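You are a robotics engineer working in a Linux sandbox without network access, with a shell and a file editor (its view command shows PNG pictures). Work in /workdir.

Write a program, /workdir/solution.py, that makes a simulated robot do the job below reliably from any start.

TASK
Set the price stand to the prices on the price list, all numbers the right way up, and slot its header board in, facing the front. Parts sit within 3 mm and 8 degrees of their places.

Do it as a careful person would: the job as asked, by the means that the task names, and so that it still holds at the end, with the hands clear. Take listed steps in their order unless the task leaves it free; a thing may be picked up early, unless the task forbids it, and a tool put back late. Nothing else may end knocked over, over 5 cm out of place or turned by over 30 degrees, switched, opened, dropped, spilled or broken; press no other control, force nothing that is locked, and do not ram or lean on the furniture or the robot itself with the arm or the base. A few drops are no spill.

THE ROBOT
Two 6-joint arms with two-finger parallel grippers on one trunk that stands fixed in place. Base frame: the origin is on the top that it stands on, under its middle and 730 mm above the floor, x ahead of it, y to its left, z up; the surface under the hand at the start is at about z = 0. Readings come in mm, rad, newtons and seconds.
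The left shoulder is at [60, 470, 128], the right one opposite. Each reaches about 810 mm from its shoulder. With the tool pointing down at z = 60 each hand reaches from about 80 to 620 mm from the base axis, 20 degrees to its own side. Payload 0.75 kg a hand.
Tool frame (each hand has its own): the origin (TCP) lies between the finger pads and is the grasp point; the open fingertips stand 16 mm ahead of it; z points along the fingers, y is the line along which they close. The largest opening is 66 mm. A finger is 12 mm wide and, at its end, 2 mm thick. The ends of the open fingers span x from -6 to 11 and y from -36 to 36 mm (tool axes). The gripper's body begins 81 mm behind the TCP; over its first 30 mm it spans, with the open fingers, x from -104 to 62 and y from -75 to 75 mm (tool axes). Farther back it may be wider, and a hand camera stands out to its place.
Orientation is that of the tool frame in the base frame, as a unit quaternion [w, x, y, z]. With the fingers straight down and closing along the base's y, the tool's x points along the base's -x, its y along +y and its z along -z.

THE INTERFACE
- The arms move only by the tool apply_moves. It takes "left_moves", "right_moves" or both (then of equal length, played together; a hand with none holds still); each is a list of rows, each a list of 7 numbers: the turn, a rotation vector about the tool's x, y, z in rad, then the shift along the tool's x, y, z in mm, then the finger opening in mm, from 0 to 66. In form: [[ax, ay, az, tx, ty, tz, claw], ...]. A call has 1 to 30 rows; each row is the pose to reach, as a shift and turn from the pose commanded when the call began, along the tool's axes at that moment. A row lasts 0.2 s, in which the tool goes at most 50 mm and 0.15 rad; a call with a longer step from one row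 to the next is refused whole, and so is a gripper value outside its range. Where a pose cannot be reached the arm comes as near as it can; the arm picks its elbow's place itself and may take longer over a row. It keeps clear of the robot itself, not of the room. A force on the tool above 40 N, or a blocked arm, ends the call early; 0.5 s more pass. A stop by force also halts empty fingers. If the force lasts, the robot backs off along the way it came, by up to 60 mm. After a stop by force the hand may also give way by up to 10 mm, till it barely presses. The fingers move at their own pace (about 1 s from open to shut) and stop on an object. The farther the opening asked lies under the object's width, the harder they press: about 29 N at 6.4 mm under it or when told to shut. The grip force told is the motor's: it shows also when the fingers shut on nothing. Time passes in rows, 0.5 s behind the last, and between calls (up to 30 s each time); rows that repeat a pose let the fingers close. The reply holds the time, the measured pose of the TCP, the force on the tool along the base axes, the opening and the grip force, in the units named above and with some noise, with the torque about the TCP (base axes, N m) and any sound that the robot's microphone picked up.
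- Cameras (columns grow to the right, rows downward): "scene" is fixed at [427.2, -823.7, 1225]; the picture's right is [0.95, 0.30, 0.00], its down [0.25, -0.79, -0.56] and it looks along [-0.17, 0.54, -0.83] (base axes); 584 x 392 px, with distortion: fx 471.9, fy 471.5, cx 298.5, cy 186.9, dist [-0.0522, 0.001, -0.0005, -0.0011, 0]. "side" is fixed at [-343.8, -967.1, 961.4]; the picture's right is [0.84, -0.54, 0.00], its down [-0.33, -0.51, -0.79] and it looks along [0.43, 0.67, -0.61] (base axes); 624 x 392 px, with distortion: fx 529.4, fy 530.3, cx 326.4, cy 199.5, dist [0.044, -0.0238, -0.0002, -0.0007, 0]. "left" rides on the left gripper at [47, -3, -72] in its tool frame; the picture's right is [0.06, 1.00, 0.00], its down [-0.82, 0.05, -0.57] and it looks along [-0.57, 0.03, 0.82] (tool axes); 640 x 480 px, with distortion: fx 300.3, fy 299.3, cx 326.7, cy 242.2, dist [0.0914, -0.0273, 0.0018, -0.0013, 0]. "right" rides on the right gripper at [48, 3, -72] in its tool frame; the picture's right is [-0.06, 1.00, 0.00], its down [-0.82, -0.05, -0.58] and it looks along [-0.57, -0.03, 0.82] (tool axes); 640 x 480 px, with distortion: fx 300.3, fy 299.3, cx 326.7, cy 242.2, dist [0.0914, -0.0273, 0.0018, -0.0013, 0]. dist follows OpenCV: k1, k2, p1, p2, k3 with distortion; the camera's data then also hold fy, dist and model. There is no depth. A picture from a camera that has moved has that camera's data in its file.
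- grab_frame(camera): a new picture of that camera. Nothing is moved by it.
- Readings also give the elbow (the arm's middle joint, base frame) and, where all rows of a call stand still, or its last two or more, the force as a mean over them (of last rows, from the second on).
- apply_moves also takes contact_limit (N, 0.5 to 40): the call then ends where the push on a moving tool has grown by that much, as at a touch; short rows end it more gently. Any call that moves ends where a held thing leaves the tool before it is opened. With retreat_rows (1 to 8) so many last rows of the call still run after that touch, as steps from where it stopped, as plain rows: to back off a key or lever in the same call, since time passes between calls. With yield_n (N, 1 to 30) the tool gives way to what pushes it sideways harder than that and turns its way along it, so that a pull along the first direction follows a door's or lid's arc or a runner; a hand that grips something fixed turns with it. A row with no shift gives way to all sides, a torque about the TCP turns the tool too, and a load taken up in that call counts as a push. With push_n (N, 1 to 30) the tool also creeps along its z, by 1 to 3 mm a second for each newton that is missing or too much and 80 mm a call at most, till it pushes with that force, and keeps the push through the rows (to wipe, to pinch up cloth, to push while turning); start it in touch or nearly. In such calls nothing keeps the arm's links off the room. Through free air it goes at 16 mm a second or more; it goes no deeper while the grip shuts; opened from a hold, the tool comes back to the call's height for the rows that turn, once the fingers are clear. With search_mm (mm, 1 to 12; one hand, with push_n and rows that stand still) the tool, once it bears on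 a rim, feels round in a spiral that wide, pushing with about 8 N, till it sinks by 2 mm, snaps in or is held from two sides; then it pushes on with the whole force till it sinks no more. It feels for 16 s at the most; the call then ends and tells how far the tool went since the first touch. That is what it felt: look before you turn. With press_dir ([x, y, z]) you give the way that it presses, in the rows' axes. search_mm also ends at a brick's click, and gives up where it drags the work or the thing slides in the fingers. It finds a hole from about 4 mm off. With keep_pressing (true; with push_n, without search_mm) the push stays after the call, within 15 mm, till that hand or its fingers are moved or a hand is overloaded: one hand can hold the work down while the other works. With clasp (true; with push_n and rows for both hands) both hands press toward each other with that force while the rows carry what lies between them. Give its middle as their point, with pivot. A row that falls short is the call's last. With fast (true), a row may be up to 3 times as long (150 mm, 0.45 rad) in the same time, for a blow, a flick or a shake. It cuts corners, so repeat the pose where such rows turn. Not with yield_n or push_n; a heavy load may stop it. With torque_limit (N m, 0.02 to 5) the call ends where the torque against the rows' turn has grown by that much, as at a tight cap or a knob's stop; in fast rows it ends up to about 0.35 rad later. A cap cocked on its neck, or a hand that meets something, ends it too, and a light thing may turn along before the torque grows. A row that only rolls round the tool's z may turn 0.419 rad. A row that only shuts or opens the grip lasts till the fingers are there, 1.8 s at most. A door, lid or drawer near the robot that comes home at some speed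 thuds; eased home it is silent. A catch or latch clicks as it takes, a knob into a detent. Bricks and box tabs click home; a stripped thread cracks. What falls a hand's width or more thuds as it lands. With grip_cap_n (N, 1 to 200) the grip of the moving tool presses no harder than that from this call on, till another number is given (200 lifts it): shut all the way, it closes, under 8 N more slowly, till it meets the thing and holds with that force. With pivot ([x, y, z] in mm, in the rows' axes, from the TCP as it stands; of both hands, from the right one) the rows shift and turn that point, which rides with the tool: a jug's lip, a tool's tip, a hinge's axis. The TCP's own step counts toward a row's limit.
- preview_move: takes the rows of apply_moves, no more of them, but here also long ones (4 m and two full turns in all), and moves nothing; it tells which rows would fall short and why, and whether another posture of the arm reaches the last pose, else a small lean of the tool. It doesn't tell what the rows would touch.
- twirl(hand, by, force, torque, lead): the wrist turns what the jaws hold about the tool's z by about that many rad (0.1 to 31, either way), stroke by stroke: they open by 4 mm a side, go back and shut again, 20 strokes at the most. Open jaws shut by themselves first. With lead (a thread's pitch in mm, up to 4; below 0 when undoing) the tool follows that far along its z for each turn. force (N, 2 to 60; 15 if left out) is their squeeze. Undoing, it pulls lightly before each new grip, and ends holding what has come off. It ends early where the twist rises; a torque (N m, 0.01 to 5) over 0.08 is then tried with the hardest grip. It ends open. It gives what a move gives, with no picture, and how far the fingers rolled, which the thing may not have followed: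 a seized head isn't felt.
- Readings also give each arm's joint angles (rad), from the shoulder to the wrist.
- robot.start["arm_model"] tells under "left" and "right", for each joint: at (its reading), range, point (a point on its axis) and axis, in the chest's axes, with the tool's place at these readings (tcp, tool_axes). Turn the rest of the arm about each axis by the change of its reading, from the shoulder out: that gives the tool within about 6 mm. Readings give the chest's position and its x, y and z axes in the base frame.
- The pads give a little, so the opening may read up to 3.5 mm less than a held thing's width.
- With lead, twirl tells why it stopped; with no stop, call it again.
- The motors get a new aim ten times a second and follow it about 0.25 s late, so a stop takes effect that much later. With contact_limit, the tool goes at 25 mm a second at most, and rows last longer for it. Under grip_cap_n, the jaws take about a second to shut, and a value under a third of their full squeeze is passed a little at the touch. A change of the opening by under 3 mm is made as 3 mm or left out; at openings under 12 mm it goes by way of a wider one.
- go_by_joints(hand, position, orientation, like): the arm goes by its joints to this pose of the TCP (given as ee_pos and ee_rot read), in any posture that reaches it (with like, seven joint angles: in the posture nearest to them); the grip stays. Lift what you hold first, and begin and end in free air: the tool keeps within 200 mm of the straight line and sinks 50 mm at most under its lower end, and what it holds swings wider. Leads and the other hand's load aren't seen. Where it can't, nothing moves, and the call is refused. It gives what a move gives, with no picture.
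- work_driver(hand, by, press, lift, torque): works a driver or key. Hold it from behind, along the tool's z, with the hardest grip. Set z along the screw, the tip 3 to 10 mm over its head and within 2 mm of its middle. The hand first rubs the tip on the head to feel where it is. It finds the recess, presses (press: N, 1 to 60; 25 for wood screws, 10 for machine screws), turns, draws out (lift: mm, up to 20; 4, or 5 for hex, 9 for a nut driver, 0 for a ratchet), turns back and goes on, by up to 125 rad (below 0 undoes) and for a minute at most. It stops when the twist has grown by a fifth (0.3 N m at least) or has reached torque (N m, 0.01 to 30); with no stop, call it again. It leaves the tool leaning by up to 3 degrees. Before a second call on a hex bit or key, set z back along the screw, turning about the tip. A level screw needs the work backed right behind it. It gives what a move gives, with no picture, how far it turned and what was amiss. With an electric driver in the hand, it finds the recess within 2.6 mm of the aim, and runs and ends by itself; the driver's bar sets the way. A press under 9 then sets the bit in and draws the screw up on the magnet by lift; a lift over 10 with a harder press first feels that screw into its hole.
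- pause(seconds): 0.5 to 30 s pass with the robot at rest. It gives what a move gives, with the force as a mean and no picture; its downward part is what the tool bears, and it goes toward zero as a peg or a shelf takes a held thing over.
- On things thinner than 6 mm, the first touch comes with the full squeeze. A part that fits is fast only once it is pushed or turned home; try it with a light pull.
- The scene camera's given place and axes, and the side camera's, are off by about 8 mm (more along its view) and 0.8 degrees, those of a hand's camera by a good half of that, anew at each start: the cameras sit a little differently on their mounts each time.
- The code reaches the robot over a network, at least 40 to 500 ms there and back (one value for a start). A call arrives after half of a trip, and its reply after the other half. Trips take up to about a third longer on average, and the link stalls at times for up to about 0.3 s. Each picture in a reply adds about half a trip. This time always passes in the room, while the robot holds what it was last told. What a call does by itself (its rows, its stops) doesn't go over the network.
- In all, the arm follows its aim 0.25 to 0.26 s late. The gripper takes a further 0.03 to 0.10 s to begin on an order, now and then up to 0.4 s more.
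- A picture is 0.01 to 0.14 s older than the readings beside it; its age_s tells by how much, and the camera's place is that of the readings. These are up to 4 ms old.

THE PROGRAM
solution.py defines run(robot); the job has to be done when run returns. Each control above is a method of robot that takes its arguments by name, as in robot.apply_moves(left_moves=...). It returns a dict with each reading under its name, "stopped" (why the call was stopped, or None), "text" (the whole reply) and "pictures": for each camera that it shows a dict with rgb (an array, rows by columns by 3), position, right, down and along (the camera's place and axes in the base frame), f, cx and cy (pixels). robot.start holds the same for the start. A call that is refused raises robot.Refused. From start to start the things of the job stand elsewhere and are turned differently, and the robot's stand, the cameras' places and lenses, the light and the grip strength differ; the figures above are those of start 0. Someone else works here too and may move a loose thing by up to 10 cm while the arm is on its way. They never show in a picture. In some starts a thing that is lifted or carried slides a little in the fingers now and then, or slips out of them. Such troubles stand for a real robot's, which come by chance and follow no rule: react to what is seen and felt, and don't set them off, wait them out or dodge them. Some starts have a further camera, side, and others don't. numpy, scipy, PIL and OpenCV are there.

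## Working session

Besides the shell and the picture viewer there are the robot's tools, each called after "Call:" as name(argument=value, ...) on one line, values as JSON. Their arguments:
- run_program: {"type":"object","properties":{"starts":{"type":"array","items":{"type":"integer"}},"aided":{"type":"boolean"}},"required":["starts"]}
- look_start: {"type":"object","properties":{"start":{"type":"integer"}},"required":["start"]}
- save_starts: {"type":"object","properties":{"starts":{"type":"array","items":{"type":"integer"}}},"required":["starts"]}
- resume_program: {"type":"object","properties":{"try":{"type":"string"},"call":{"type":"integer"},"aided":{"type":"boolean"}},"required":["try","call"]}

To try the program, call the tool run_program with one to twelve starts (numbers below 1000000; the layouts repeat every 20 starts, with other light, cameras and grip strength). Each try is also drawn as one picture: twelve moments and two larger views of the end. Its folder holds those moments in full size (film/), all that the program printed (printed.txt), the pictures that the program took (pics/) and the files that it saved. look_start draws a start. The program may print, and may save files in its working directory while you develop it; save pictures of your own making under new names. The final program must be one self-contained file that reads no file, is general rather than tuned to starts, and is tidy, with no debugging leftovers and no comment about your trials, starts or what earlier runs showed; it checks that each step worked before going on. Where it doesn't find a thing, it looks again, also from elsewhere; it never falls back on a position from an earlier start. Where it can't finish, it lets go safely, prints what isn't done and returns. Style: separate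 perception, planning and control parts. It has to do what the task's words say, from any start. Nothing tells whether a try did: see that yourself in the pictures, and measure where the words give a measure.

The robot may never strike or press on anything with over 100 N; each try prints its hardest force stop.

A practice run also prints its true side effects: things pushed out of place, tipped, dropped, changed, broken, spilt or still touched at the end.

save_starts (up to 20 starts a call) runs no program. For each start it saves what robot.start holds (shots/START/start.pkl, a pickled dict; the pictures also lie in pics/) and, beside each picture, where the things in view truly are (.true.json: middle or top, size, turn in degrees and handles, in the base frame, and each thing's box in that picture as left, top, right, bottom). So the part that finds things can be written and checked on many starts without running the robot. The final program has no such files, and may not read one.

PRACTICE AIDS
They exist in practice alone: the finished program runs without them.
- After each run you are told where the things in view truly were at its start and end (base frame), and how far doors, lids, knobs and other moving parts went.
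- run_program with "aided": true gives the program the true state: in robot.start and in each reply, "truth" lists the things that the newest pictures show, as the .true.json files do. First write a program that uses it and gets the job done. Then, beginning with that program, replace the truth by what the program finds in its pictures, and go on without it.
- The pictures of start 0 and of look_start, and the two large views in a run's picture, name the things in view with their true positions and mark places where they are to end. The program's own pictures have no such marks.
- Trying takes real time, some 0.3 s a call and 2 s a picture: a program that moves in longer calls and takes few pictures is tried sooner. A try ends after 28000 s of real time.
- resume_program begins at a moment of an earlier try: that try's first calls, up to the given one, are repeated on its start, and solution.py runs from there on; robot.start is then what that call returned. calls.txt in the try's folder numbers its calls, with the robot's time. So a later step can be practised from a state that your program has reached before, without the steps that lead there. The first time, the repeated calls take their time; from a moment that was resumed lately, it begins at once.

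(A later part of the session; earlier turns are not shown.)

Call:
run_program(starts=[0,4,9,14,17,18], aided=true)

```text
start 0: the program ran to its end; ended at 180 s after 117 calls; force stops 0; side effects: none; picture: runs/005_start0/film.png
truly, at the start (base frame, mm): price stand middle [329.0, -97.0, 28.0], turned -78.0 degrees; number two block middle [184.0, -419.0, 16.0], turned -116.0 degrees; number seven block middle [298.0, -343.0, 16.0], turned 0.0 degrees; number zero block middle [335.0, -399.0, 16.0], turned -75.0 degrees; number three block middle [402.0, 139.0, 16.0], turned -47.0 degrees; number two block middle [151.0, -19.0, 16.0], turned 171.0 degrees; number zero block middle [130.0, -197.0, 16.0], turned 35.0 degrees; number eight block middle [393.0, 74.0, 16.0], turned -100.0 degrees; number six block middle [281.0, 71.0, 16.0], turned 38.0 degrees; number zero block middle [109.0, 132.0, 16.0], turned 12.0 degrees; number one block middle [170.0, -329.0, 16.0], turned 18.0 degrees; number zero block middle [455.0, 97.0, 16.0], turned -162.0 degrees; number eight block middle [223.0, -277.0, 16.0], turned -74.0 degrees; number zero block middle [362.0, -323.0, 16.0], turned -123.0 degrees; header board middle [449.0, -383.0, 39.0], turned -95.0 degrees; matcha bonbon middle [356.0, -511.0, 14.0], turned -90.0 degrees
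truly, at the end (base frame, mm): price stand middle [329.0, -97.0, 28.0], turned -78.0 degrees; number two block middle [184.0, -419.0, 16.0], turned -116.0 degrees; number seven block middle [298.0, -343.0, 16.0], turned 0.0 degrees; number zero block middle [335.0, -399.0, 16.0], turned -75.0 degrees; number three block middle [402.0, 139.0, 16.0], turned -47.0 degrees; number two block middle [151.0, -19.0, 16.0], turned 171.0 degrees; number zero block middle [130.0, -197.0, 16.0], turned 35.0 degrees; number eight block middle [393.0, 74.0, 16.0], turned -100.0 degrees; number six block middle [281.0, 71.0, 16.0], turned 38.0 degrees; number zero block middle [109.0, 132.0, 16.0], turned 12.0 degrees; number one block middle [170.0, -329.0, 16.0], turned 18.0 degrees; number zero block middle [455.0, 97.0, 16.0], turned -162.0 degrees; number eight block middle [223.0, -277.0, 16.0], turned -74.0 degrees; number zero block middle [362.0, -323.0, 16.0], turned -123.0 degrees; header board middle [449.0, -383.0, 39.0], turned -95.0 degrees; white bonbon middle [300.0, -511.0, 14.0], turned -81.0 degrees
4] F [6.1, 0.9, 4.1] w 65.9 None []
('go', 'left', (285, 400, 230), -90, 0) t 5.7 [286.8, 401.2, 226.5] [-0.009, 0.701, 0.713, -0.003] F [6.5, -0.4, 3.4] w 65.9 None []
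('go', 'right', (285, -400, 210), 90, 0) t 9.4 [286.1, -400.7, 207.9] [-0.007, -0.704, 0.71, 0.003] F [3.2, 0.7, 3.8] w 65.9 None []
pic 8 right
('go', 'right', (285, -290, 210), 90, 0) t 13.3 [282.4, -293.7, 203.6] [0.012, 0.708, -0.706, -0.001] F [-4.4, -4.4, -3.7] w 65.9 None []
pic 11 right
('go', 'right', (285, -180, 210), 90, 0) t 17.1 [283.5, -184.1, 202.9] [0.011, 0.708, -0.706, 0.001] F [-5.1, -7.3, -3.8] w 65.9 None []
pic 14 right
('go', 'right', (285, -80, 230), 90, 0) t 21.0 [285.8, -82.9, 220.9] [0.012, 0.708, -0.706, 0.004] F [-5.6, -9.8, -4.8] w 65.9 None []
pic 17 right
('go', 'right', (300, -60, 260), 10, -35) t 25.7 [302.1, -58.7, 245.5] [0.29, -0.088, 0.953, 0.012] F [5.4, 11.0, 3.7] w 65.9 None []
pic 20 right
('go', 'right', (340, -260, 200), 0, 0) t 29.9 [340.4, -258.3, 191.8] [-0.006, 0.0, 1.0, -0.01] F [7.9, 5.6, 1.9] w 65.9 None []
pic 23 right
pic 26 right
pic 29 right
pic 32 right
pic 35 right
pic 38 right
pic 41 right
pic 44 right
pic 47 right
pic 50 right
pic 53 right
pic 56 right
pic 59 right
('go', 'right', (285, -400, 230), 90, 0) t 94.0 [285.8, -398.3, 226.0] [-0.004, -0.707, 0.708, 0.003] F [3.9, 3.2, 2.7] w 65.9 None []
('go', 'left', (285, 400, 210), -90, 0) t 97.0 [285.8, 401.1, 207.0] [-0.009, 0.702, 0.712, -0.003] F [4.5, -1.2, 3.6] w 65.9 None []
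pic 64 left
('go', 'left', (285, 290, 210), -90, 0) t 101.0 [282.7, 293.6, 204.0] [-0.01, 0.709, 0.705, -0.001] F [-4.6, 5.1, -3.9] w 65.9 None []
pic 67 left
('go', 'left', (285, 180, 210), -90, 0) t 104.8 [283.0, 183.4, 203.0] [-0.009, 0.71, 0.705, 0.001] F [-5.0, 7.2, -3.9] w 65.9 None []
pic 70 left
('go', 'left', (285, 80, 230), -90, 0) t 108.8 [284.8, 83.0, 221.6] [-0.01, 0.709, 0.705, 0.003] F [-5.9, 11.0, -5.4] w 65.9 None []
pic 73 left
('go', 'left', (300, 60, 260), -10, -35) t 113.7 [302.0, 57.9, 245.1] [0.29, 0.089, 0.953, -0.011] F [4.6, -11.8, 2.1] w 65.9 None []
pic 76 left
('go', 'left', (340, 260, 200), 0, 0) t 117.8 [341.0, 258.5, 191.4] [-0.007, -0.002, 1.0, 0.01] F [6.9, -6.7, 1.2] w 65.9 None []
pic 79 left
pic 82 left
pic 85 left
pic 88 left
pic 91 left
pic 94 left
pic 97 left
pic 100 left
pic 103 left
pic 106 left
pic 109 left
pic 112 left
pic 115 left
('go', 'left', (285, 400, 230), -90, 0) t 178.0 [285.9, 398.8, 225.9] [-0.006, 0.707, 0.707, -0.004] F [6.2, -3.3, 2.9] w 65.9 None []

start 4: the program ran to its end; ended at 194 s after 117 calls; force stops 0; side effects: none; picture: runs/005_start4/film.png
truly, at the start (base frame, mm): price stand middle [349.0, 39.0, 28.0], turned 8.0 degrees; number two block middle [176.0, -118.0, 16.0], turned -51.0 degrees; number seven block middle [197.0, -70.0, 16.0], turned 10.0 degrees; number zero block middle [272.0, -181.0, 16.0], turned -94.0 degrees; number three block middle [340.0, 355.0, 16.0], turned -66.0 degrees; number two block middle [296.0, 235.0, 16.0], turned -175.0 degrees; number zero block middle [153.0, -46.0, 16.0], turned 19.0 degrees; number eight block middle [395.0, 197.0, 16.0], turned -105.0 degrees; number six block middle [199.0, 131.0, 16.0], turned 14.0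 degrees; number zero block middle [117.0, 329.0, 16.0], turned 26.0 degrees; number one block middle [135.0, -174.0, 16.0], turned 12.0 degrees; number zero block middle [406.0, 292.0, 16.0], turned -150.0 degrees; number eight block middle [266.0, -131.0, 16.0], turned -84.0 degrees; number zero block middle [340.0, -215.0, 16.0], turned -103.0 degrees; header board middle [424.0, -207.0, 39.0], turned -81.0 degrees; number nine block middle [345.0, -115.0, 16.0], turned -89.0 degrees
truly, at the end (base frame, mm): price stand middle [349.0, 39.0, 28.0], turned 8.0 degrees; number two block middle [176.0, -118.0, 16.0], turned -51.0 degrees; number seven block middle [197.0, -70.0, 16.0], turned 10.0 degrees; number zero block middle [272.0, -181.0, 16.0], turned -94.0 degrees; number three block middle [340.0, 355.0, 16.0], turned -66.0 degrees; number two block middle [296.0, 235.0, 16.0], turned -175.0 degrees; number zero block middle [153.0, -46.0, 16.0], turned 19.0 degrees; number eight block middle [395.0, 197.0, 16.0], turned -105.0 degrees; number six block middle [199.0, 131.0, 16.0], turned 14.0 degrees; number zero block middle [117.0, 329.0, 16.0], turned 26.0 degrees; number one block middle [135.0, -174.0, 16.0], turned 12.0 degrees; number zero block middle [406.0, 292.0, 16.0], turned -150.0 degrees; number eight block middle [266.0, -131.0, 16.0], turned -84.0 degrees; number zero block middle [340.0, -215.0, 16.0], turned -103.0 degrees; header board middle [424.0, -207.0, 39.0], turned -81.0 degrees; white bonbon middle [300.0, -417.0, 14.0], turned -89.0 degrees
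9, 3.5, 4.1] w 65.9 None []
('go', 'left', (285, 400, 230), -90, 0) t 7.0 [285.4, 398.9, 226.8] [-0.007, 0.705, 0.709, -0.004] F [5.3, -3.4, 3.5] w 65.9 None []
('go', 'right', (285, -400, 210), 90, 0) t 10.5 [284.8, -398.7, 207.3] [0.008, 0.707, -0.707, -0.002] F [5.5, 2.2, 2.1] w 65.9 None []
pic 8 right
('go', 'right', (285, -290, 210), 90, 0) t 14.5 [282.6, -294.3, 203.5] [0.011, 0.708, -0.706, 0.0] F [-4.2, -5.1, -3.9] w 65.9 None []
pic 11 right
('go', 'right', (285, -180, 210), 90, 0) t 18.3 [283.7, -184.2, 202.6] [0.011, 0.708, -0.706, 0.002] F [-4.7, -7.8, -5.1] w 65.9 None []
pic 14 right
('go', 'right', (285, -80, 230), 90, 0) t 22.3 [285.6, -83.6, 221.1] [0.011, 0.708, -0.706, 0.004] F [-5.8, -10.8, -5.8] w 65.9 None []
pic 17 right
('go', 'right', (300, -60, 260), 10, -35) t 27.0 [301.7, -58.1, 245.5] [0.289, -0.087, 0.953, 0.01] F [4.4, 11.0, 4.0] w 65.9 None []
pic 20 right
('go', 'right', (340, -260, 200), 0, 0) t 31.1 [341.5, -258.0, 191.5] [-0.008, 0.0, 1.0, -0.01] F [7.0, 6.9, 2.7] w 65.9 None []
pic 23 right
pic 26 right
pic 29 right
pic 32 right
pic 35 right
pic 38 right
pic 41 right
pic 44 right
pic 47 right
pic 50 right
pic 53 right
pic 56 right
pic 59 right
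('go', 'right', (285, -400, 230), 90, 0) t 102.2 [283.0, -399.5, 221.0] [-0.01, -0.706, 0.708, 0.008] F [-1.6, 1.2, -6.0] w 65.9 None []
('go', 'left', (285, 400, 210), -90, 0) t 105.1 [285.3, 399.4, 207.7] [-0.005, 0.706, 0.708, -0.003] F [4.6, -2.7, 3.7] w 65.9 None []
pic 64 left
('go', 'left', (285, 290, 210), -90, 0) t 109.0 [282.2, 294.1, 203.6] [-0.011, 0.707, 0.708, -0.003] F [-4.8, 4.8, -3.9] w 65.9 None []
pic 67 left
('go', 'left', (285, 180, 210), -90, 0) t 112.7 [283.3, 184.0, 202.7] [-0.012, 0.708, 0.707, 0.001] F [-4.8, 7.5, -3.5] w 65.9 None []
pic 70 left
('go', 'left', (285, 80, 230), -90, 0) t 116.7 [285.0, 83.2, 221.4] [-0.012, 0.708, 0.706, 0.003] F [-6.3, 11.6, -4.8] w 65.9 None []
pic 73 left
('go', 'left', (300, 60, 260), -10, -35) t 121.5 [301.6, 58.8, 244.8] [0.289, 0.088, 0.953, -0.009] F [4.5, -11.9, 4.7] w 65.9 None []
pic 76 left
('go', 'left', (340, 260, 200), 0, 0) t 125.7 [341.0, 257.9, 191.1] [-0.008, -0.001, 1.0, 0.008] F [6.6, -7.1, 2.2] w 65.9 None []
pic 79 left
pic 82 left
pic 85 left
pic 88 left
pic 91 left
pic 94 left
pic 97 left
pic 100 left
pic 103 left
pic 106 left
pic 109 left
pic 112 left
pic 115 left
('go', 'left', (285, 400, 230), -90, 0) t 191.8 [285.7, 399.0, 226.3] [-0.009, 0.707, 0.707, -0.003] F [5.9, -4.5, 3.2] w 65.9 None []

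start 9: the program ran to its end; ended at 142 s after 117 calls; force stops 0; side effects: none; picture: runs/005_start9/film.png
truly, at the start (base frame, mm): price stand middle [324.0, -1.0, 28.0], turned -72.0 degrees; number two block middle [140.0, -242.0, 16.0], turned -104.0 degrees; number seven block middle [269.0, -217.0, 16.0], turned 6.0 degrees; number zero block middle [339.0, -290.0, 16.0], turned -89.0 degrees; number three block middle [393.0, 201.0, 16.0], turned -68.0 degrees; number two block middle [298.0, 174.0, 16.0], turned 176.0 degrees; number zero block middle [88.0, -47.0, 16.0], turned 1.0 degrees; number eight block middle [349.0, 183.0, 16.0], turned -91.0 degrees; number six block middle [128.0, 97.0, 16.0], turned 20.0 degrees; number zero block middle [285.0, 323.0, 16.0], turned -28.0 degrees; number one block middle [128.0, -127.0, 16.0], turned -5.0 degrees; number zero block middle [324.0, 272.0, 16.0], turned 150.0 degrees; number eight block middle [250.0, -172.0, 16.0], turned -88.0 degrees; number zero block middle [345.0, -205.0, 16.0], turned -100.0 degrees; header board middle [413.0, -273.0, 39.0], turned -83.0 degrees; number nine block middle [345.0, -165.0, 16.0], turned -89.0 degrees
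truly, at the end (base frame, mm): price stand middle [324.0, -1.0, 28.0], turned -72.0 degrees; number two block middle [140.0, -242.0, 16.0], turned -104.0 degrees; number seven block middle [269.0, -217.0, 16.0], turned 6.0 degrees; number zero block middle [339.0, -290.0, 16.0], turned -89.0 degrees; number three block middle [393.0, 201.0, 16.0], turned -68.0 degrees; number two block middle [298.0, 174.0, 16.0], turned 176.0 degrees; number zero block middle [88.0, -47.0, 16.0], turned 1.0 degrees; number eight block middle [349.0, 183.0, 16.0], turned -91.0 degrees; number six block middle [128.0, 97.0, 16.0], turned 20.0 degrees; number zero block middle [285.0, 323.0, 16.0], turned -28.0 degrees; number one block middle [128.0, -127.0, 16.0], turned -5.0 degrees; number zero block middle [324.0, 272.0, 16.0], turned 150.0 degrees; number eight block middle [250.0, -172.0, 16.0], turned -88.0 degrees; number zero block middle [345.0, -205.0, 16.0], turned -100.0 degrees; header board middle [413.0, -273.0, 39.0], turned -83.0 degrees; white bonbon middle [300.0, -411.0, 14.0], turned -81.0 degrees
F [7.5, 3.9, 3.8] w 66.1 None []
('go', 'left', (285, 400, 230), -90, 0) t 6.1 [285.6, 399.0, 226.8] [-0.007, 0.707, 0.707, -0.005] F [5.4, -2.8, 4.1] w 66.1 None []
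('go', 'right', (285, -400, 210), 90, 0) t 8.5 [285.0, -399.2, 206.9] [-0.007, -0.705, 0.709, 0.002] F [5.2, 2.4, 2.5] w 66.1 None []
pic 8 right
('go', 'right', (285, -290, 210), 90, 0) t 11.2 [281.8, -294.0, 203.4] [-0.011, -0.706, 0.708, 0.001] F [-6.3, -4.9, -4.3] w 66.1 None []
pic 11 right
('go', 'right', (285, -180, 210), 90, 0) t 13.9 [283.3, -183.7, 202.5] [0.01, 0.707, -0.707, 0.001] F [-5.2, -7.7, -4.8] w 66.1 None []
pic 14 right
('go', 'right', (285, -80, 230), 90, 0) t 16.7 [285.0, -82.2, 221.4] [-0.012, -0.707, 0.707, -0.003] F [-6.4, -11.5, -7.2] w 66.1 None []
pic 17 right
('go', 'right', (300, -60, 260), 10, -35) t 20.2 [301.4, -57.6, 244.5] [0.291, -0.087, 0.953, 0.011] F [5.4, 12.8, 3.9] w 66.1 None []
pic 20 right
('go', 'right', (340, -260, 200), 0, 0) t 23.2 [341.1, -258.5, 191.9] [-0.008, 0.0, 1.0, -0.01] F [7.6, 6.2, 1.9] w 66.1 None []
pic 23 right
pic 26 right
pic 29 right
pic 32 right
pic 35 right
pic 38 right
pic 41 right
pic 44 right
pic 47 right
pic 50 right
pic 53 right
pic 56 right
pic 59 right
('go', 'right', (285, -400, 230), 90, 0) t 75.4 [283.0, -398.3, 221.3] [0.014, 0.71, -0.704, -0.006] F [-1.0, 0.0, -4.6] w 66.1 None []
('go', 'left', (285, 400, 210), -90, 0) t 77.6 [285.0, 399.4, 208.1] [-0.005, 0.708, 0.707, -0.004] F [4.1, -2.9, 3.4] w 66.1 None []
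pic 64 left
('go', 'left', (285, 290, 210), -90, 0) t 80.3 [282.3, 293.9, 203.2] [-0.011, 0.708, 0.707, -0.003] F [-5.4, 3.8, -3.1] w 66.1 None []
pic 67 left
('go', 'left', (285, 180, 210), -90, 0) t 83.0 [283.3, 184.1, 202.5] [-0.01, 0.708, 0.706, 0.0] F [-4.7, 7.6, -3.8] w 66.1 None []
pic 70 left
('go', 'left', (285, 80, 230), -90, 0) t 85.8 [285.3, 82.7, 221.3] [-0.011, 0.708, 0.706, 0.001] F [-6.3, 11.0, -5.7] w 66.1 None []
pic 73 left
('go', 'left', (300, 60, 260), -10, -35) t 89.3 [302.0, 58.4, 245.8] [0.291, 0.087, 0.953, -0.013] F [4.5, -11.7, 3.6] w 66.1 None []
pic 76 left
('go', 'left', (340, 260, 200), 0, 0) t 92.3 [341.3, 258.6, 192.0] [-0.006, 0.001, 1.0, 0.006] F [7.6, -6.6, 2.1] w 66.1 None []
pic 79 left
pic 82 left
pic 85 left
pic 88 left
pic 91 left
pic 94 left
pic 97 left
pic 100 left
pic 103 left
pic 106 left
pic 109 left
pic 112 left
pic 115 left
('go', 'left', (285, 400, 230), -90, 0) t 140.8 [282.8, 400.1, 222.0] [-0.012, 0.706, 0.708, -0.006] F [-0.8, -1.5, -4.8] w 66.1 None []

start 14: the program ran to its end; ended at 127 s after 117 calls; force stops 0; side effects: none; picture: runs/005_start14/film.png
truly, at the start (base frame, mm): price stand middle [357.0, -11.0, 28.0], turned 83.0 degrees; number two block middle [168.0, -307.0, 16.0], turned -55.0 degrees; number seven block middle [265.0, -216.0, 16.0], turned 7.0 degrees; number zero block middle [303.0, -295.0, 16.0], turned -132.0 degrees; number three block middle [177.0, 241.0, 16.0], turned -85.0 degrees; number two block middle [174.0, 120.0, 16.0], turned -172.0 degrees; number zero block middle [161.0, -129.0, 16.0], turned 37.0 degrees; number eight block middle [308.0, 153.0, 16.0], turned -47.0 degrees; number six block middle [181.0, 176.0, 16.0], turned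 22.0 degrees; number zero block middle [222.0, 277.0, 16.0], turned 33.0 degrees; number one block middle [235.0, -268.0, 16.0], turned -11.0 degrees; number zero block middle [439.0, 178.0, 16.0], turned -159.0 degrees; number eight block middle [277.0, -163.0, 16.0], turned -82.0 degrees; number zero block middle [345.0, -239.0, 16.0], turned -77.0 degrees; header board middle [418.0, -254.0, 39.0], turned -90.0 degrees; header holder middle [418.0, -254.0, 9.0], turned -90.0 degrees
truly, at the end (base frame, mm): price stand middle [357.0, -11.0, 28.0], turned 83.0 degrees; number two block middle [168.0, -307.0, 16.0], turned -55.0 degrees; number seven block middle [265.0, -216.0, 16.0], turned 7.0 degrees; number zero block middle [303.0, -295.0, 16.0], turned -132.0 degrees; number three block middle [177.0, 241.0, 16.0], turned -85.0 degrees; number two block middle [174.0, 120.0, 16.0], turned -172.0 degrees; number zero block middle [161.0, -129.0, 16.0], turned 37.0 degrees; number eight block middle [308.0, 153.0, 16.0], turned -47.0 degrees; number six block middle [181.0, 176.0, 16.0], turned 22.0 degrees; number zero block middle [222.0, 277.0, 16.0], turned 33.0 degrees; number one block middle [235.0, -268.0, 16.0], turned -11.0 degrees; number zero block middle [439.0, 178.0, 16.0], turned -159.0 degrees; number eight block middle [277.0, -163.0, 16.0], turned -82.0 degrees; number zero block middle [345.0, -239.0, 16.0], turned -77.0 degrees; header board middle [418.0, -254.0, 39.0], turned -90.0 degrees; white bonbon middle [300.0, -411.0, 14.0], turned -81.0 degrees
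5] F [5.2, 4.2, 3.0] w 66.1 None []
('go', 'left', (285, 400, 230), -90, 0) t 5.8 [285.7, 398.9, 226.6] [-0.008, 0.705, 0.709, -0.003] F [7.3, -1.6, 2.8] w 66.1 None []
('go', 'right', (285, -400, 210), 90, 0) t 8.2 [284.9, -398.5, 207.2] [0.008, 0.708, -0.706, -0.004] F [5.4, 2.9, 2.8] w 66.1 None []
pic 8 right
('go', 'right', (285, -290, 210), 90, 0) t 10.9 [282.6, -293.6, 203.6] [0.013, 0.709, -0.705, -0.001] F [-3.9, -4.2, -4.1] w 66.1 None []
pic 11 right
('go', 'right', (285, -180, 210), 90, 0) t 13.5 [283.8, -184.2, 202.7] [0.012, 0.709, -0.705, 0.002] F [-4.5, -7.1, -2.6] w 66.1 None []
pic 14 right
('go', 'right', (285, -80, 230), 90, 0) t 16.3 [285.6, -83.6, 221.0] [0.012, 0.708, -0.706, 0.004] F [-6.0, -10.6, -5.6] w 66.1 None []
pic 17 right
('go', 'right', (300, -60, 260), 10, -35) t 19.8 [301.8, -58.6, 244.9] [0.29, -0.087, 0.953, 0.01] F [5.8, 10.4, 4.0] w 66.1 None []
pic 20 right
('go', 'right', (340, -260, 200), 0, 0) t 22.7 [340.8, -258.5, 191.9] [-0.007, 0.0, 1.0, -0.01] F [7.4, 5.4, 1.3] w 66.1 None []
pic 23 right
pic 26 right
pic 29 right
pic 32 right
pic 35 right
pic 38 right
pic 41 right
pic 44 right
pic 47 right
pic 50 right
pic 53 right
pic 56 right
pic 59 right
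('go', 'right', (285, -400, 230), 90, 0) t 68.2 [286.0, -398.6, 226.3] [0.007, 0.708, -0.706, -0.002] F [4.6, 2.9, 2.0] w 66.1 None []
('go', 'left', (285, 400, 210), -90, 0) t 70.5 [284.8, 399.3, 207.4] [-0.007, 0.706, 0.708, -0.003] F [5.6, -1.9, 3.7] w 66.1 None []
pic 64 left
('go', 'left', (285, 290, 210), -90, 0) t 73.2 [282.2, 293.5, 204.1] [-0.012, 0.708, 0.707, 0.001] F [-4.4, 5.0, -3.1] w 66.1 None []
pic 67 left
('go', 'left', (285, 180, 210), -90, 0) t 75.9 [283.5, 184.1, 202.7] [-0.012, 0.708, 0.706, 0.003] F [-4.2, 6.6, -4.3] w 66.1 None []
pic 70 left
('go', 'left', (285, 80, 230), -90, 0) t 78.7 [284.6, 82.5, 221.6] [-0.012, 0.708, 0.707, 0.005] F [-5.5, 11.8, -5.0] w 66.1 None []
pic 73 left
('go', 'left', (300, 60, 260), -10, -35) t 82.2 [301.1, 58.3, 244.6] [0.288, 0.089, 0.954, -0.01] F [5.1, -12.4, 4.2] w 66.1 None []
pic 76 left
('go', 'left', (340, 260, 200), 0, 0) t 85.2 [341.3, 258.3, 191.7] [-0.006, -0.003, 1.0, 0.009] F [7.1, -6.3, 1.8] w 66.1 None []
pic 79 left
pic 82 left
pic 85 left
pic 88 left
pic 91 left
pic 94 left
pic 97 left
pic 100 left
pic 103 left
pic 106 left
pic 109 left
pic 112 left
pic 115 left
('go', 'left', (285, 400, 230), -90, 0) t 125.6 [282.8, 399.3, 221.4] [-0.012, 0.71, 0.704, -0.006] F [-0.8, -0.5, -4.3] w 66.1 None []

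start 17: the program ran to its end; ended at 123 s after 117 calls; force stops 0; side effects: none; picture: runs/005_start17/film.png
truly, at the start (base frame, mm): price stand middle [327.0, 6.0, 28.0], turned 169.0 degrees; number two block middle [138.0, -291.0, 16.0], turned -86.0 degrees; number seven block middle [148.0, -197.0, 16.0], turned 20.0 degrees; number zero block middle [276.0, -330.0, 16.0], turned -60.0 degrees; number three block middle [411.0, 216.0, 16.0], turned -50.0 degrees; number two block middle [292.0, 172.0, 16.0], turned 169.0 degrees; number zero block middle [285.0, -232.0, 16.0], turned -18.0 degrees; number eight block middle [365.0, 171.0, 16.0], turned -82.0 degrees; number six block middle [144.0, 110.0, 16.0], turned -14.0 degrees; number zero block middle [270.0, 280.0, 16.0], turned -21.0 degrees; number one block middle [140.0, -120.0, 16.0], turned 11.0 degrees; number zero block middle [361.0, 257.0, 16.0], turned 163.0 degrees; number eight block middle [264.0, -153.0, 16.0], turned -110.0 degrees; number zero block middle [369.0, -261.0, 16.0], turned -99.0 degrees; header board middle [426.0, -260.0, 39.0], turned -89.0 degrees; number nine block middle [345.0, -165.0, 16.0], turned -89.0 degrees
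truly, at the end (base frame, mm): price stand middle [327.0, 6.0, 28.0], turned 169.0 degrees; number two block middle [138.0, -291.0, 16.0], turned -86.0 degrees; number seven block middle [148.0, -197.0, 16.0], turned 20.0 degrees; number zero block middle [276.0, -330.0, 16.0], turned -60.0 degrees; number three block middle [411.0, 216.0, 16.0], turned -50.0 degrees; number two block middle [292.0, 172.0, 16.0], turned 169.0 degrees; number zero block middle [285.0, -232.0, 16.0], turned -18.0 degrees; number eight block middle [365.0, 171.0, 16.0], turned -82.0 degrees; number six block middle [144.0, 110.0, 16.0], turned -14.0 degrees; number zero block middle [270.0, 280.0, 16.0], turned -21.0 degrees; number one block middle [140.0, -120.0, 16.0], turned 11.0 degrees; number zero block middle [361.0, 257.0, 16.0], turned 163.0 degrees; number eight block middle [264.0, -153.0, 16.0], turned -110.0 degrees; number zero block middle [369.0, -261.0, 16.0], turned -99.0 degrees; header board middle [426.0, -260.0, 39.0], turned -89.0 degrees; white bonbon middle [300.0, -411.0, 14.0], turned -81.0 degrees
.005] F [5.2, 3.1, 3.3] w 65.9 None []
('go', 'left', (285, 400, 230), -90, 0) t 6.0 [285.5, 398.8, 226.4] [-0.007, 0.707, 0.707, -0.003] F [6.2, -3.7, 2.2] w 65.9 None []
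('go', 'right', (285, -400, 210), 90, 0) t 8.2 [285.0, -399.1, 207.8] [-0.006, -0.707, 0.707, 0.004] F [4.3, 1.9, 3.6] w 65.9 None []
pic 8 right
('go', 'right', (285, -290, 210), 90, 0) t 10.8 [282.3, -294.2, 203.8] [0.011, 0.708, -0.706, -0.001] F [-3.9, -4.6, -3.4] w 65.9 None []
pic 11 right
('go', 'right', (285, -180, 210), 90, 0) t 13.3 [284.3, -184.5, 203.2] [0.011, 0.709, -0.705, 0.001] F [-4.5, -7.2, -3.3] w 65.9 None []
pic 14 right
('go', 'right', (285, -80, 230), 90, 0) t 16.0 [285.7, -82.8, 221.3] [0.012, 0.708, -0.706, 0.003] F [-5.9, -10.2, -4.8] w 65.9 None []
pic 17 right
('go', 'right', (300, -60, 260), 10, -35) t 19.4 [302.0, -58.7, 245.5] [0.29, -0.087, 0.953, 0.01] F [5.1, 11.5, 3.8] w 65.9 None []
pic 20 right
('go', 'right', (340, -260, 200), 0, 0) t 22.3 [340.9, -258.3, 192.2] [-0.006, 0.001, 1.0, -0.009] F [6.2, 6.0, 2.0] w 65.9 None []
pic 23 right
pic 26 right
pic 29 right
pic 32 right
pic 35 right
pic 38 right
pic 41 right
pic 44 right
pic 47 right
pic 50 right
pic 53 right
pic 56 right
pic 59 right
('go', 'right', (285, -400, 230), 90, 0) t 63.5 [285.2, -398.2, 226.8] [-0.006, -0.706, 0.708, 0.005] F [4.9, 3.3, 3.2] w 65.9 None []
('go', 'left', (285, 400, 210), -90, 0) t 65.6 [284.9, 399.8, 207.7] [-0.006, 0.707, 0.707, -0.004] F [4.1, -2.3, 2.9] w 65.9 None []
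pic 64 left
('go', 'left', (285, 290, 210), -90, 0) t 68.2 [282.5, 294.3, 203.7] [-0.011, 0.708, 0.707, -0.003] F [-5.0, 4.8, -3.6] w 65.9 None []
pic 67 left
('go', 'left', (285, 180, 210), -90, 0) t 70.7 [282.7, 183.8, 202.7] [-0.011, 0.708, 0.706, 0.0] F [-4.6, 7.8, -3.9] w 65.9 None []
pic 70 left
('go', 'left', (285, 80, 230), -90, 0) t 73.5 [284.8, 83.0, 221.6] [-0.011, 0.708, 0.706, 0.002] F [-5.6, 10.9, -5.4] w 65.9 None []
pic 73 left
('go', 'left', (300, 60, 260), -10, -35) t 76.8 [301.6, 57.5, 244.9] [0.29, 0.087, 0.953, -0.011] F [3.9, -11.1, 3.4] w 65.9 None []
pic 76 left
('go', 'left', (340, 260, 200), 0, 0) t 79.7 [341.7, 258.5, 191.3] [-0.007, 0.0, 1.0, 0.011] F [7.7, -6.2, 2.0] w 65.9 None []
pic 79 left
pic 82 left
pic 85 left
pic 88 left
pic 91 left
pic 94 left
pic 97 left
pic 100 left
pic 103 left
pic 106 left
pic 109 left
pic 112 left
pic 115 left
('go', 'left', (285, 400, 230), -90, 0) t 121.2 [285.7, 398.0, 226.6] [-0.006, 0.71, 0.704, -0.002] F [6.8, -2.7, 2.7] w 65.9 None []

start 18: the program ran to its end; ended at 134 s after 117 calls; force stops 0; side effects: none; picture: runs/005_start18/film.png
truly, at the start (base frame, mm): price stand middle [274.0, 109.0, 28.0], turned -97.0 degrees; number two block middle [287.0, -231.0, 16.0], turned -60.0 degrees; number seven block middle [293.0, -135.0, 16.0], turned -16.0 degrees; number zero block middle [330.0, -185.0, 16.0], turned -110.0 degrees; number three block middle [411.0, 260.0, 16.0], turned -89.0 degrees; number two block middle [283.0, 267.0, 16.0], turned -176.0 degrees; number zero block middle [106.0, 32.0, 16.0], turned -15.0 degrees; number eight block middle [465.0, 259.0, 16.0], turned -59.0 degrees; number six block middle [166.0, 264.0, 16.0], turned 31.0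 degrees; number zero block middle [342.0, 276.0, 16.0], turned -14.0 degrees; number one block middle [234.0, -71.0, 16.0], turned -23.0 degrees; number zero block middle [417.0, 330.0, 16.0], turned 147.0 degrees; number eight block middle [291.0, -50.0, 16.0], turned -98.0 degrees; number zero block middle [242.0, -128.0, 16.0], turned -95.0 degrees; header board middle [416.0, -167.0, 39.0], turned -85.0 degrees; number nine block middle [345.0, -65.0, 16.0], turned -89.0 degrees
truly, at the end (base frame, mm): price stand middle [274.0, 109.0, 28.0], turned -97.0 degrees; number two block middle [287.0, -231.0, 16.0], turned -60.0 degrees; number seven block middle [293.0, -135.0, 16.0], turned -16.0 degrees; number zero block middle [330.0, -185.0, 16.0], turned -110.0 degrees; number three block middle [411.0, 260.0, 16.0], turned -89.0 degrees; number two block middle [283.0, 267.0, 16.0], turned -176.0 degrees; number zero block middle [106.0, 32.0, 16.0], turned -15.0 degrees; number eight block middle [465.0, 259.0, 16.0], turned -59.0 degrees; number six block middle [166.0, 264.0, 16.0], turned 31.0 degrees; number zero block middle [342.0, 276.0, 16.0], turned -14.0 degrees; number one block middle [234.0, -71.0, 16.0], turned -23.0 degrees; number zero block middle [417.0, 330.0, 16.0], turned 147.0 degrees; number eight block middle [291.0, -50.0, 16.0], turned -98.0 degrees; number zero block middle [242.0, -128.0, 16.0], turned -95.0 degrees; header board middle [416.0, -167.0, 39.0], turned -85.0 degrees; heart bonbon middle [300.0, -423.0, 14.0], turned -87.0 degrees
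5] F [4.9, 3.5, 4.2] w 66.0 None []
('go', 'left', (285, 400, 230), -90, 0) t 6.0 [285.8, 398.2, 226.5] [-0.008, 0.706, 0.708, -0.003] F [6.1, -3.0, 4.1] w 66.0 None []
('go', 'right', (285, -400, 210), 90, 0) t 8.3 [284.9, -398.7, 207.8] [-0.006, -0.705, 0.709, 0.004] F [4.1, 2.4, 3.1] w 66.0 None []
pic 8 right
('go', 'right', (285, -290, 210), 90, 0) t 11.0 [282.9, -293.5, 204.3] [0.011, 0.708, -0.706, -0.003] F [-4.2, -4.8, -3.9] w 66.0 None []
pic 11 right
('go', 'right', (285, -180, 210), 90, 0) t 13.6 [284.2, -183.6, 202.8] [0.01, 0.708, -0.706, -0.001] F [-4.2, -6.6, -4.3] w 66.0 None []
pic 14 right
('go', 'right', (285, -80, 230), 90, 0) t 16.3 [286.1, -82.9, 221.6] [0.011, 0.708, -0.706, 0.001] F [-5.7, -8.8, -4.7] w 66.0 None []
pic 17 right
('go', 'right', (300, -60, 260), 10, -35) t 19.8 [301.3, -58.3, 244.4] [0.29, -0.088, 0.953, 0.009] F [4.4, 11.6, 3.3] w 66.0 None []
pic 20 right
('go', 'right', (340, -260, 200), 0, 0) t 22.7 [340.4, -257.6, 191.7] [-0.008, -0.001, 1.0, -0.009] F [6.9, 7.1, 1.5] w 66.0 None []
pic 23 right
pic 26 right
pic 29 right
pic 32 right
pic 35 right
pic 38 right
pic 41 right
pic 44 right
pic 47 right
pic 50 right
pic 53 right
pic 56 right
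pic 59 right
('go', 'right', (285, -400, 230), 90, 0) t 73.5 [282.9, -399.0, 223.3] [0.012, 0.708, -0.706, -0.006] F [-1.5, 1.1, -4.8] w 66.0 None []
('go', 'left', (285, 400, 210), -90, 0) t 75.8 [285.4, 398.6, 207.6] [-0.007, 0.706, 0.708, -0.002] F [3.4, -2.4, 4.3] w 66.0 None []
pic 64 left
('go', 'left', (285, 290, 210), -90, 0) t 78.4 [282.8, 293.7, 203.6] [-0.013, 0.708, 0.706, 0.0] F [-5.3, 5.6, -4.5] w 66.0 None []
pic 67 left
('go', 'left', (285, 180, 210), -90, 0) t 81.0 [283.2, 183.6, 202.4] [-0.012, 0.708, 0.706, 0.003] F [-4.4, 6.6, -5.0] w 66.0 None []
pic 70 left
('go', 'left', (285, 80, 230), -90, 0) t 83.8 [285.3, 83.0, 221.1] [-0.013, 0.708, 0.707, 0.004] F [-5.5, 12.1, -5.8] w 66.0 None []
pic 73 left
('go', 'left', (300, 60, 260), -10, -35) t 87.2 [301.7, 57.9, 245.8] [0.29, 0.089, 0.953, -0.01] F [5.5, -12.3, 4.6] w 66.0 None []
pic 76 left
('go', 'left', (340, 260, 200), 0, 0) t 90.1 [341.4, 258.0, 192.0] [-0.006, -0.002, 1.0, 0.01] F [8.3, -6.8, 1.7] w 66.0 None []
pic 79 left
pic 82 left
pic 85 left
pic 88 left
pic 91 left
pic 94 left
pic 97 left
pic 100 left
pic 103 left
pic 106 left
pic 109 left
pic 112 left
pic 115 left
('go', 'left', (285, 400, 230), -90, 0) t 132.5 [286.5, 399.4, 226.3] [-0.004, 0.708, 0.707, 0.001] F [6.5, -2.9, 4.0] w 66.0 None []
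```

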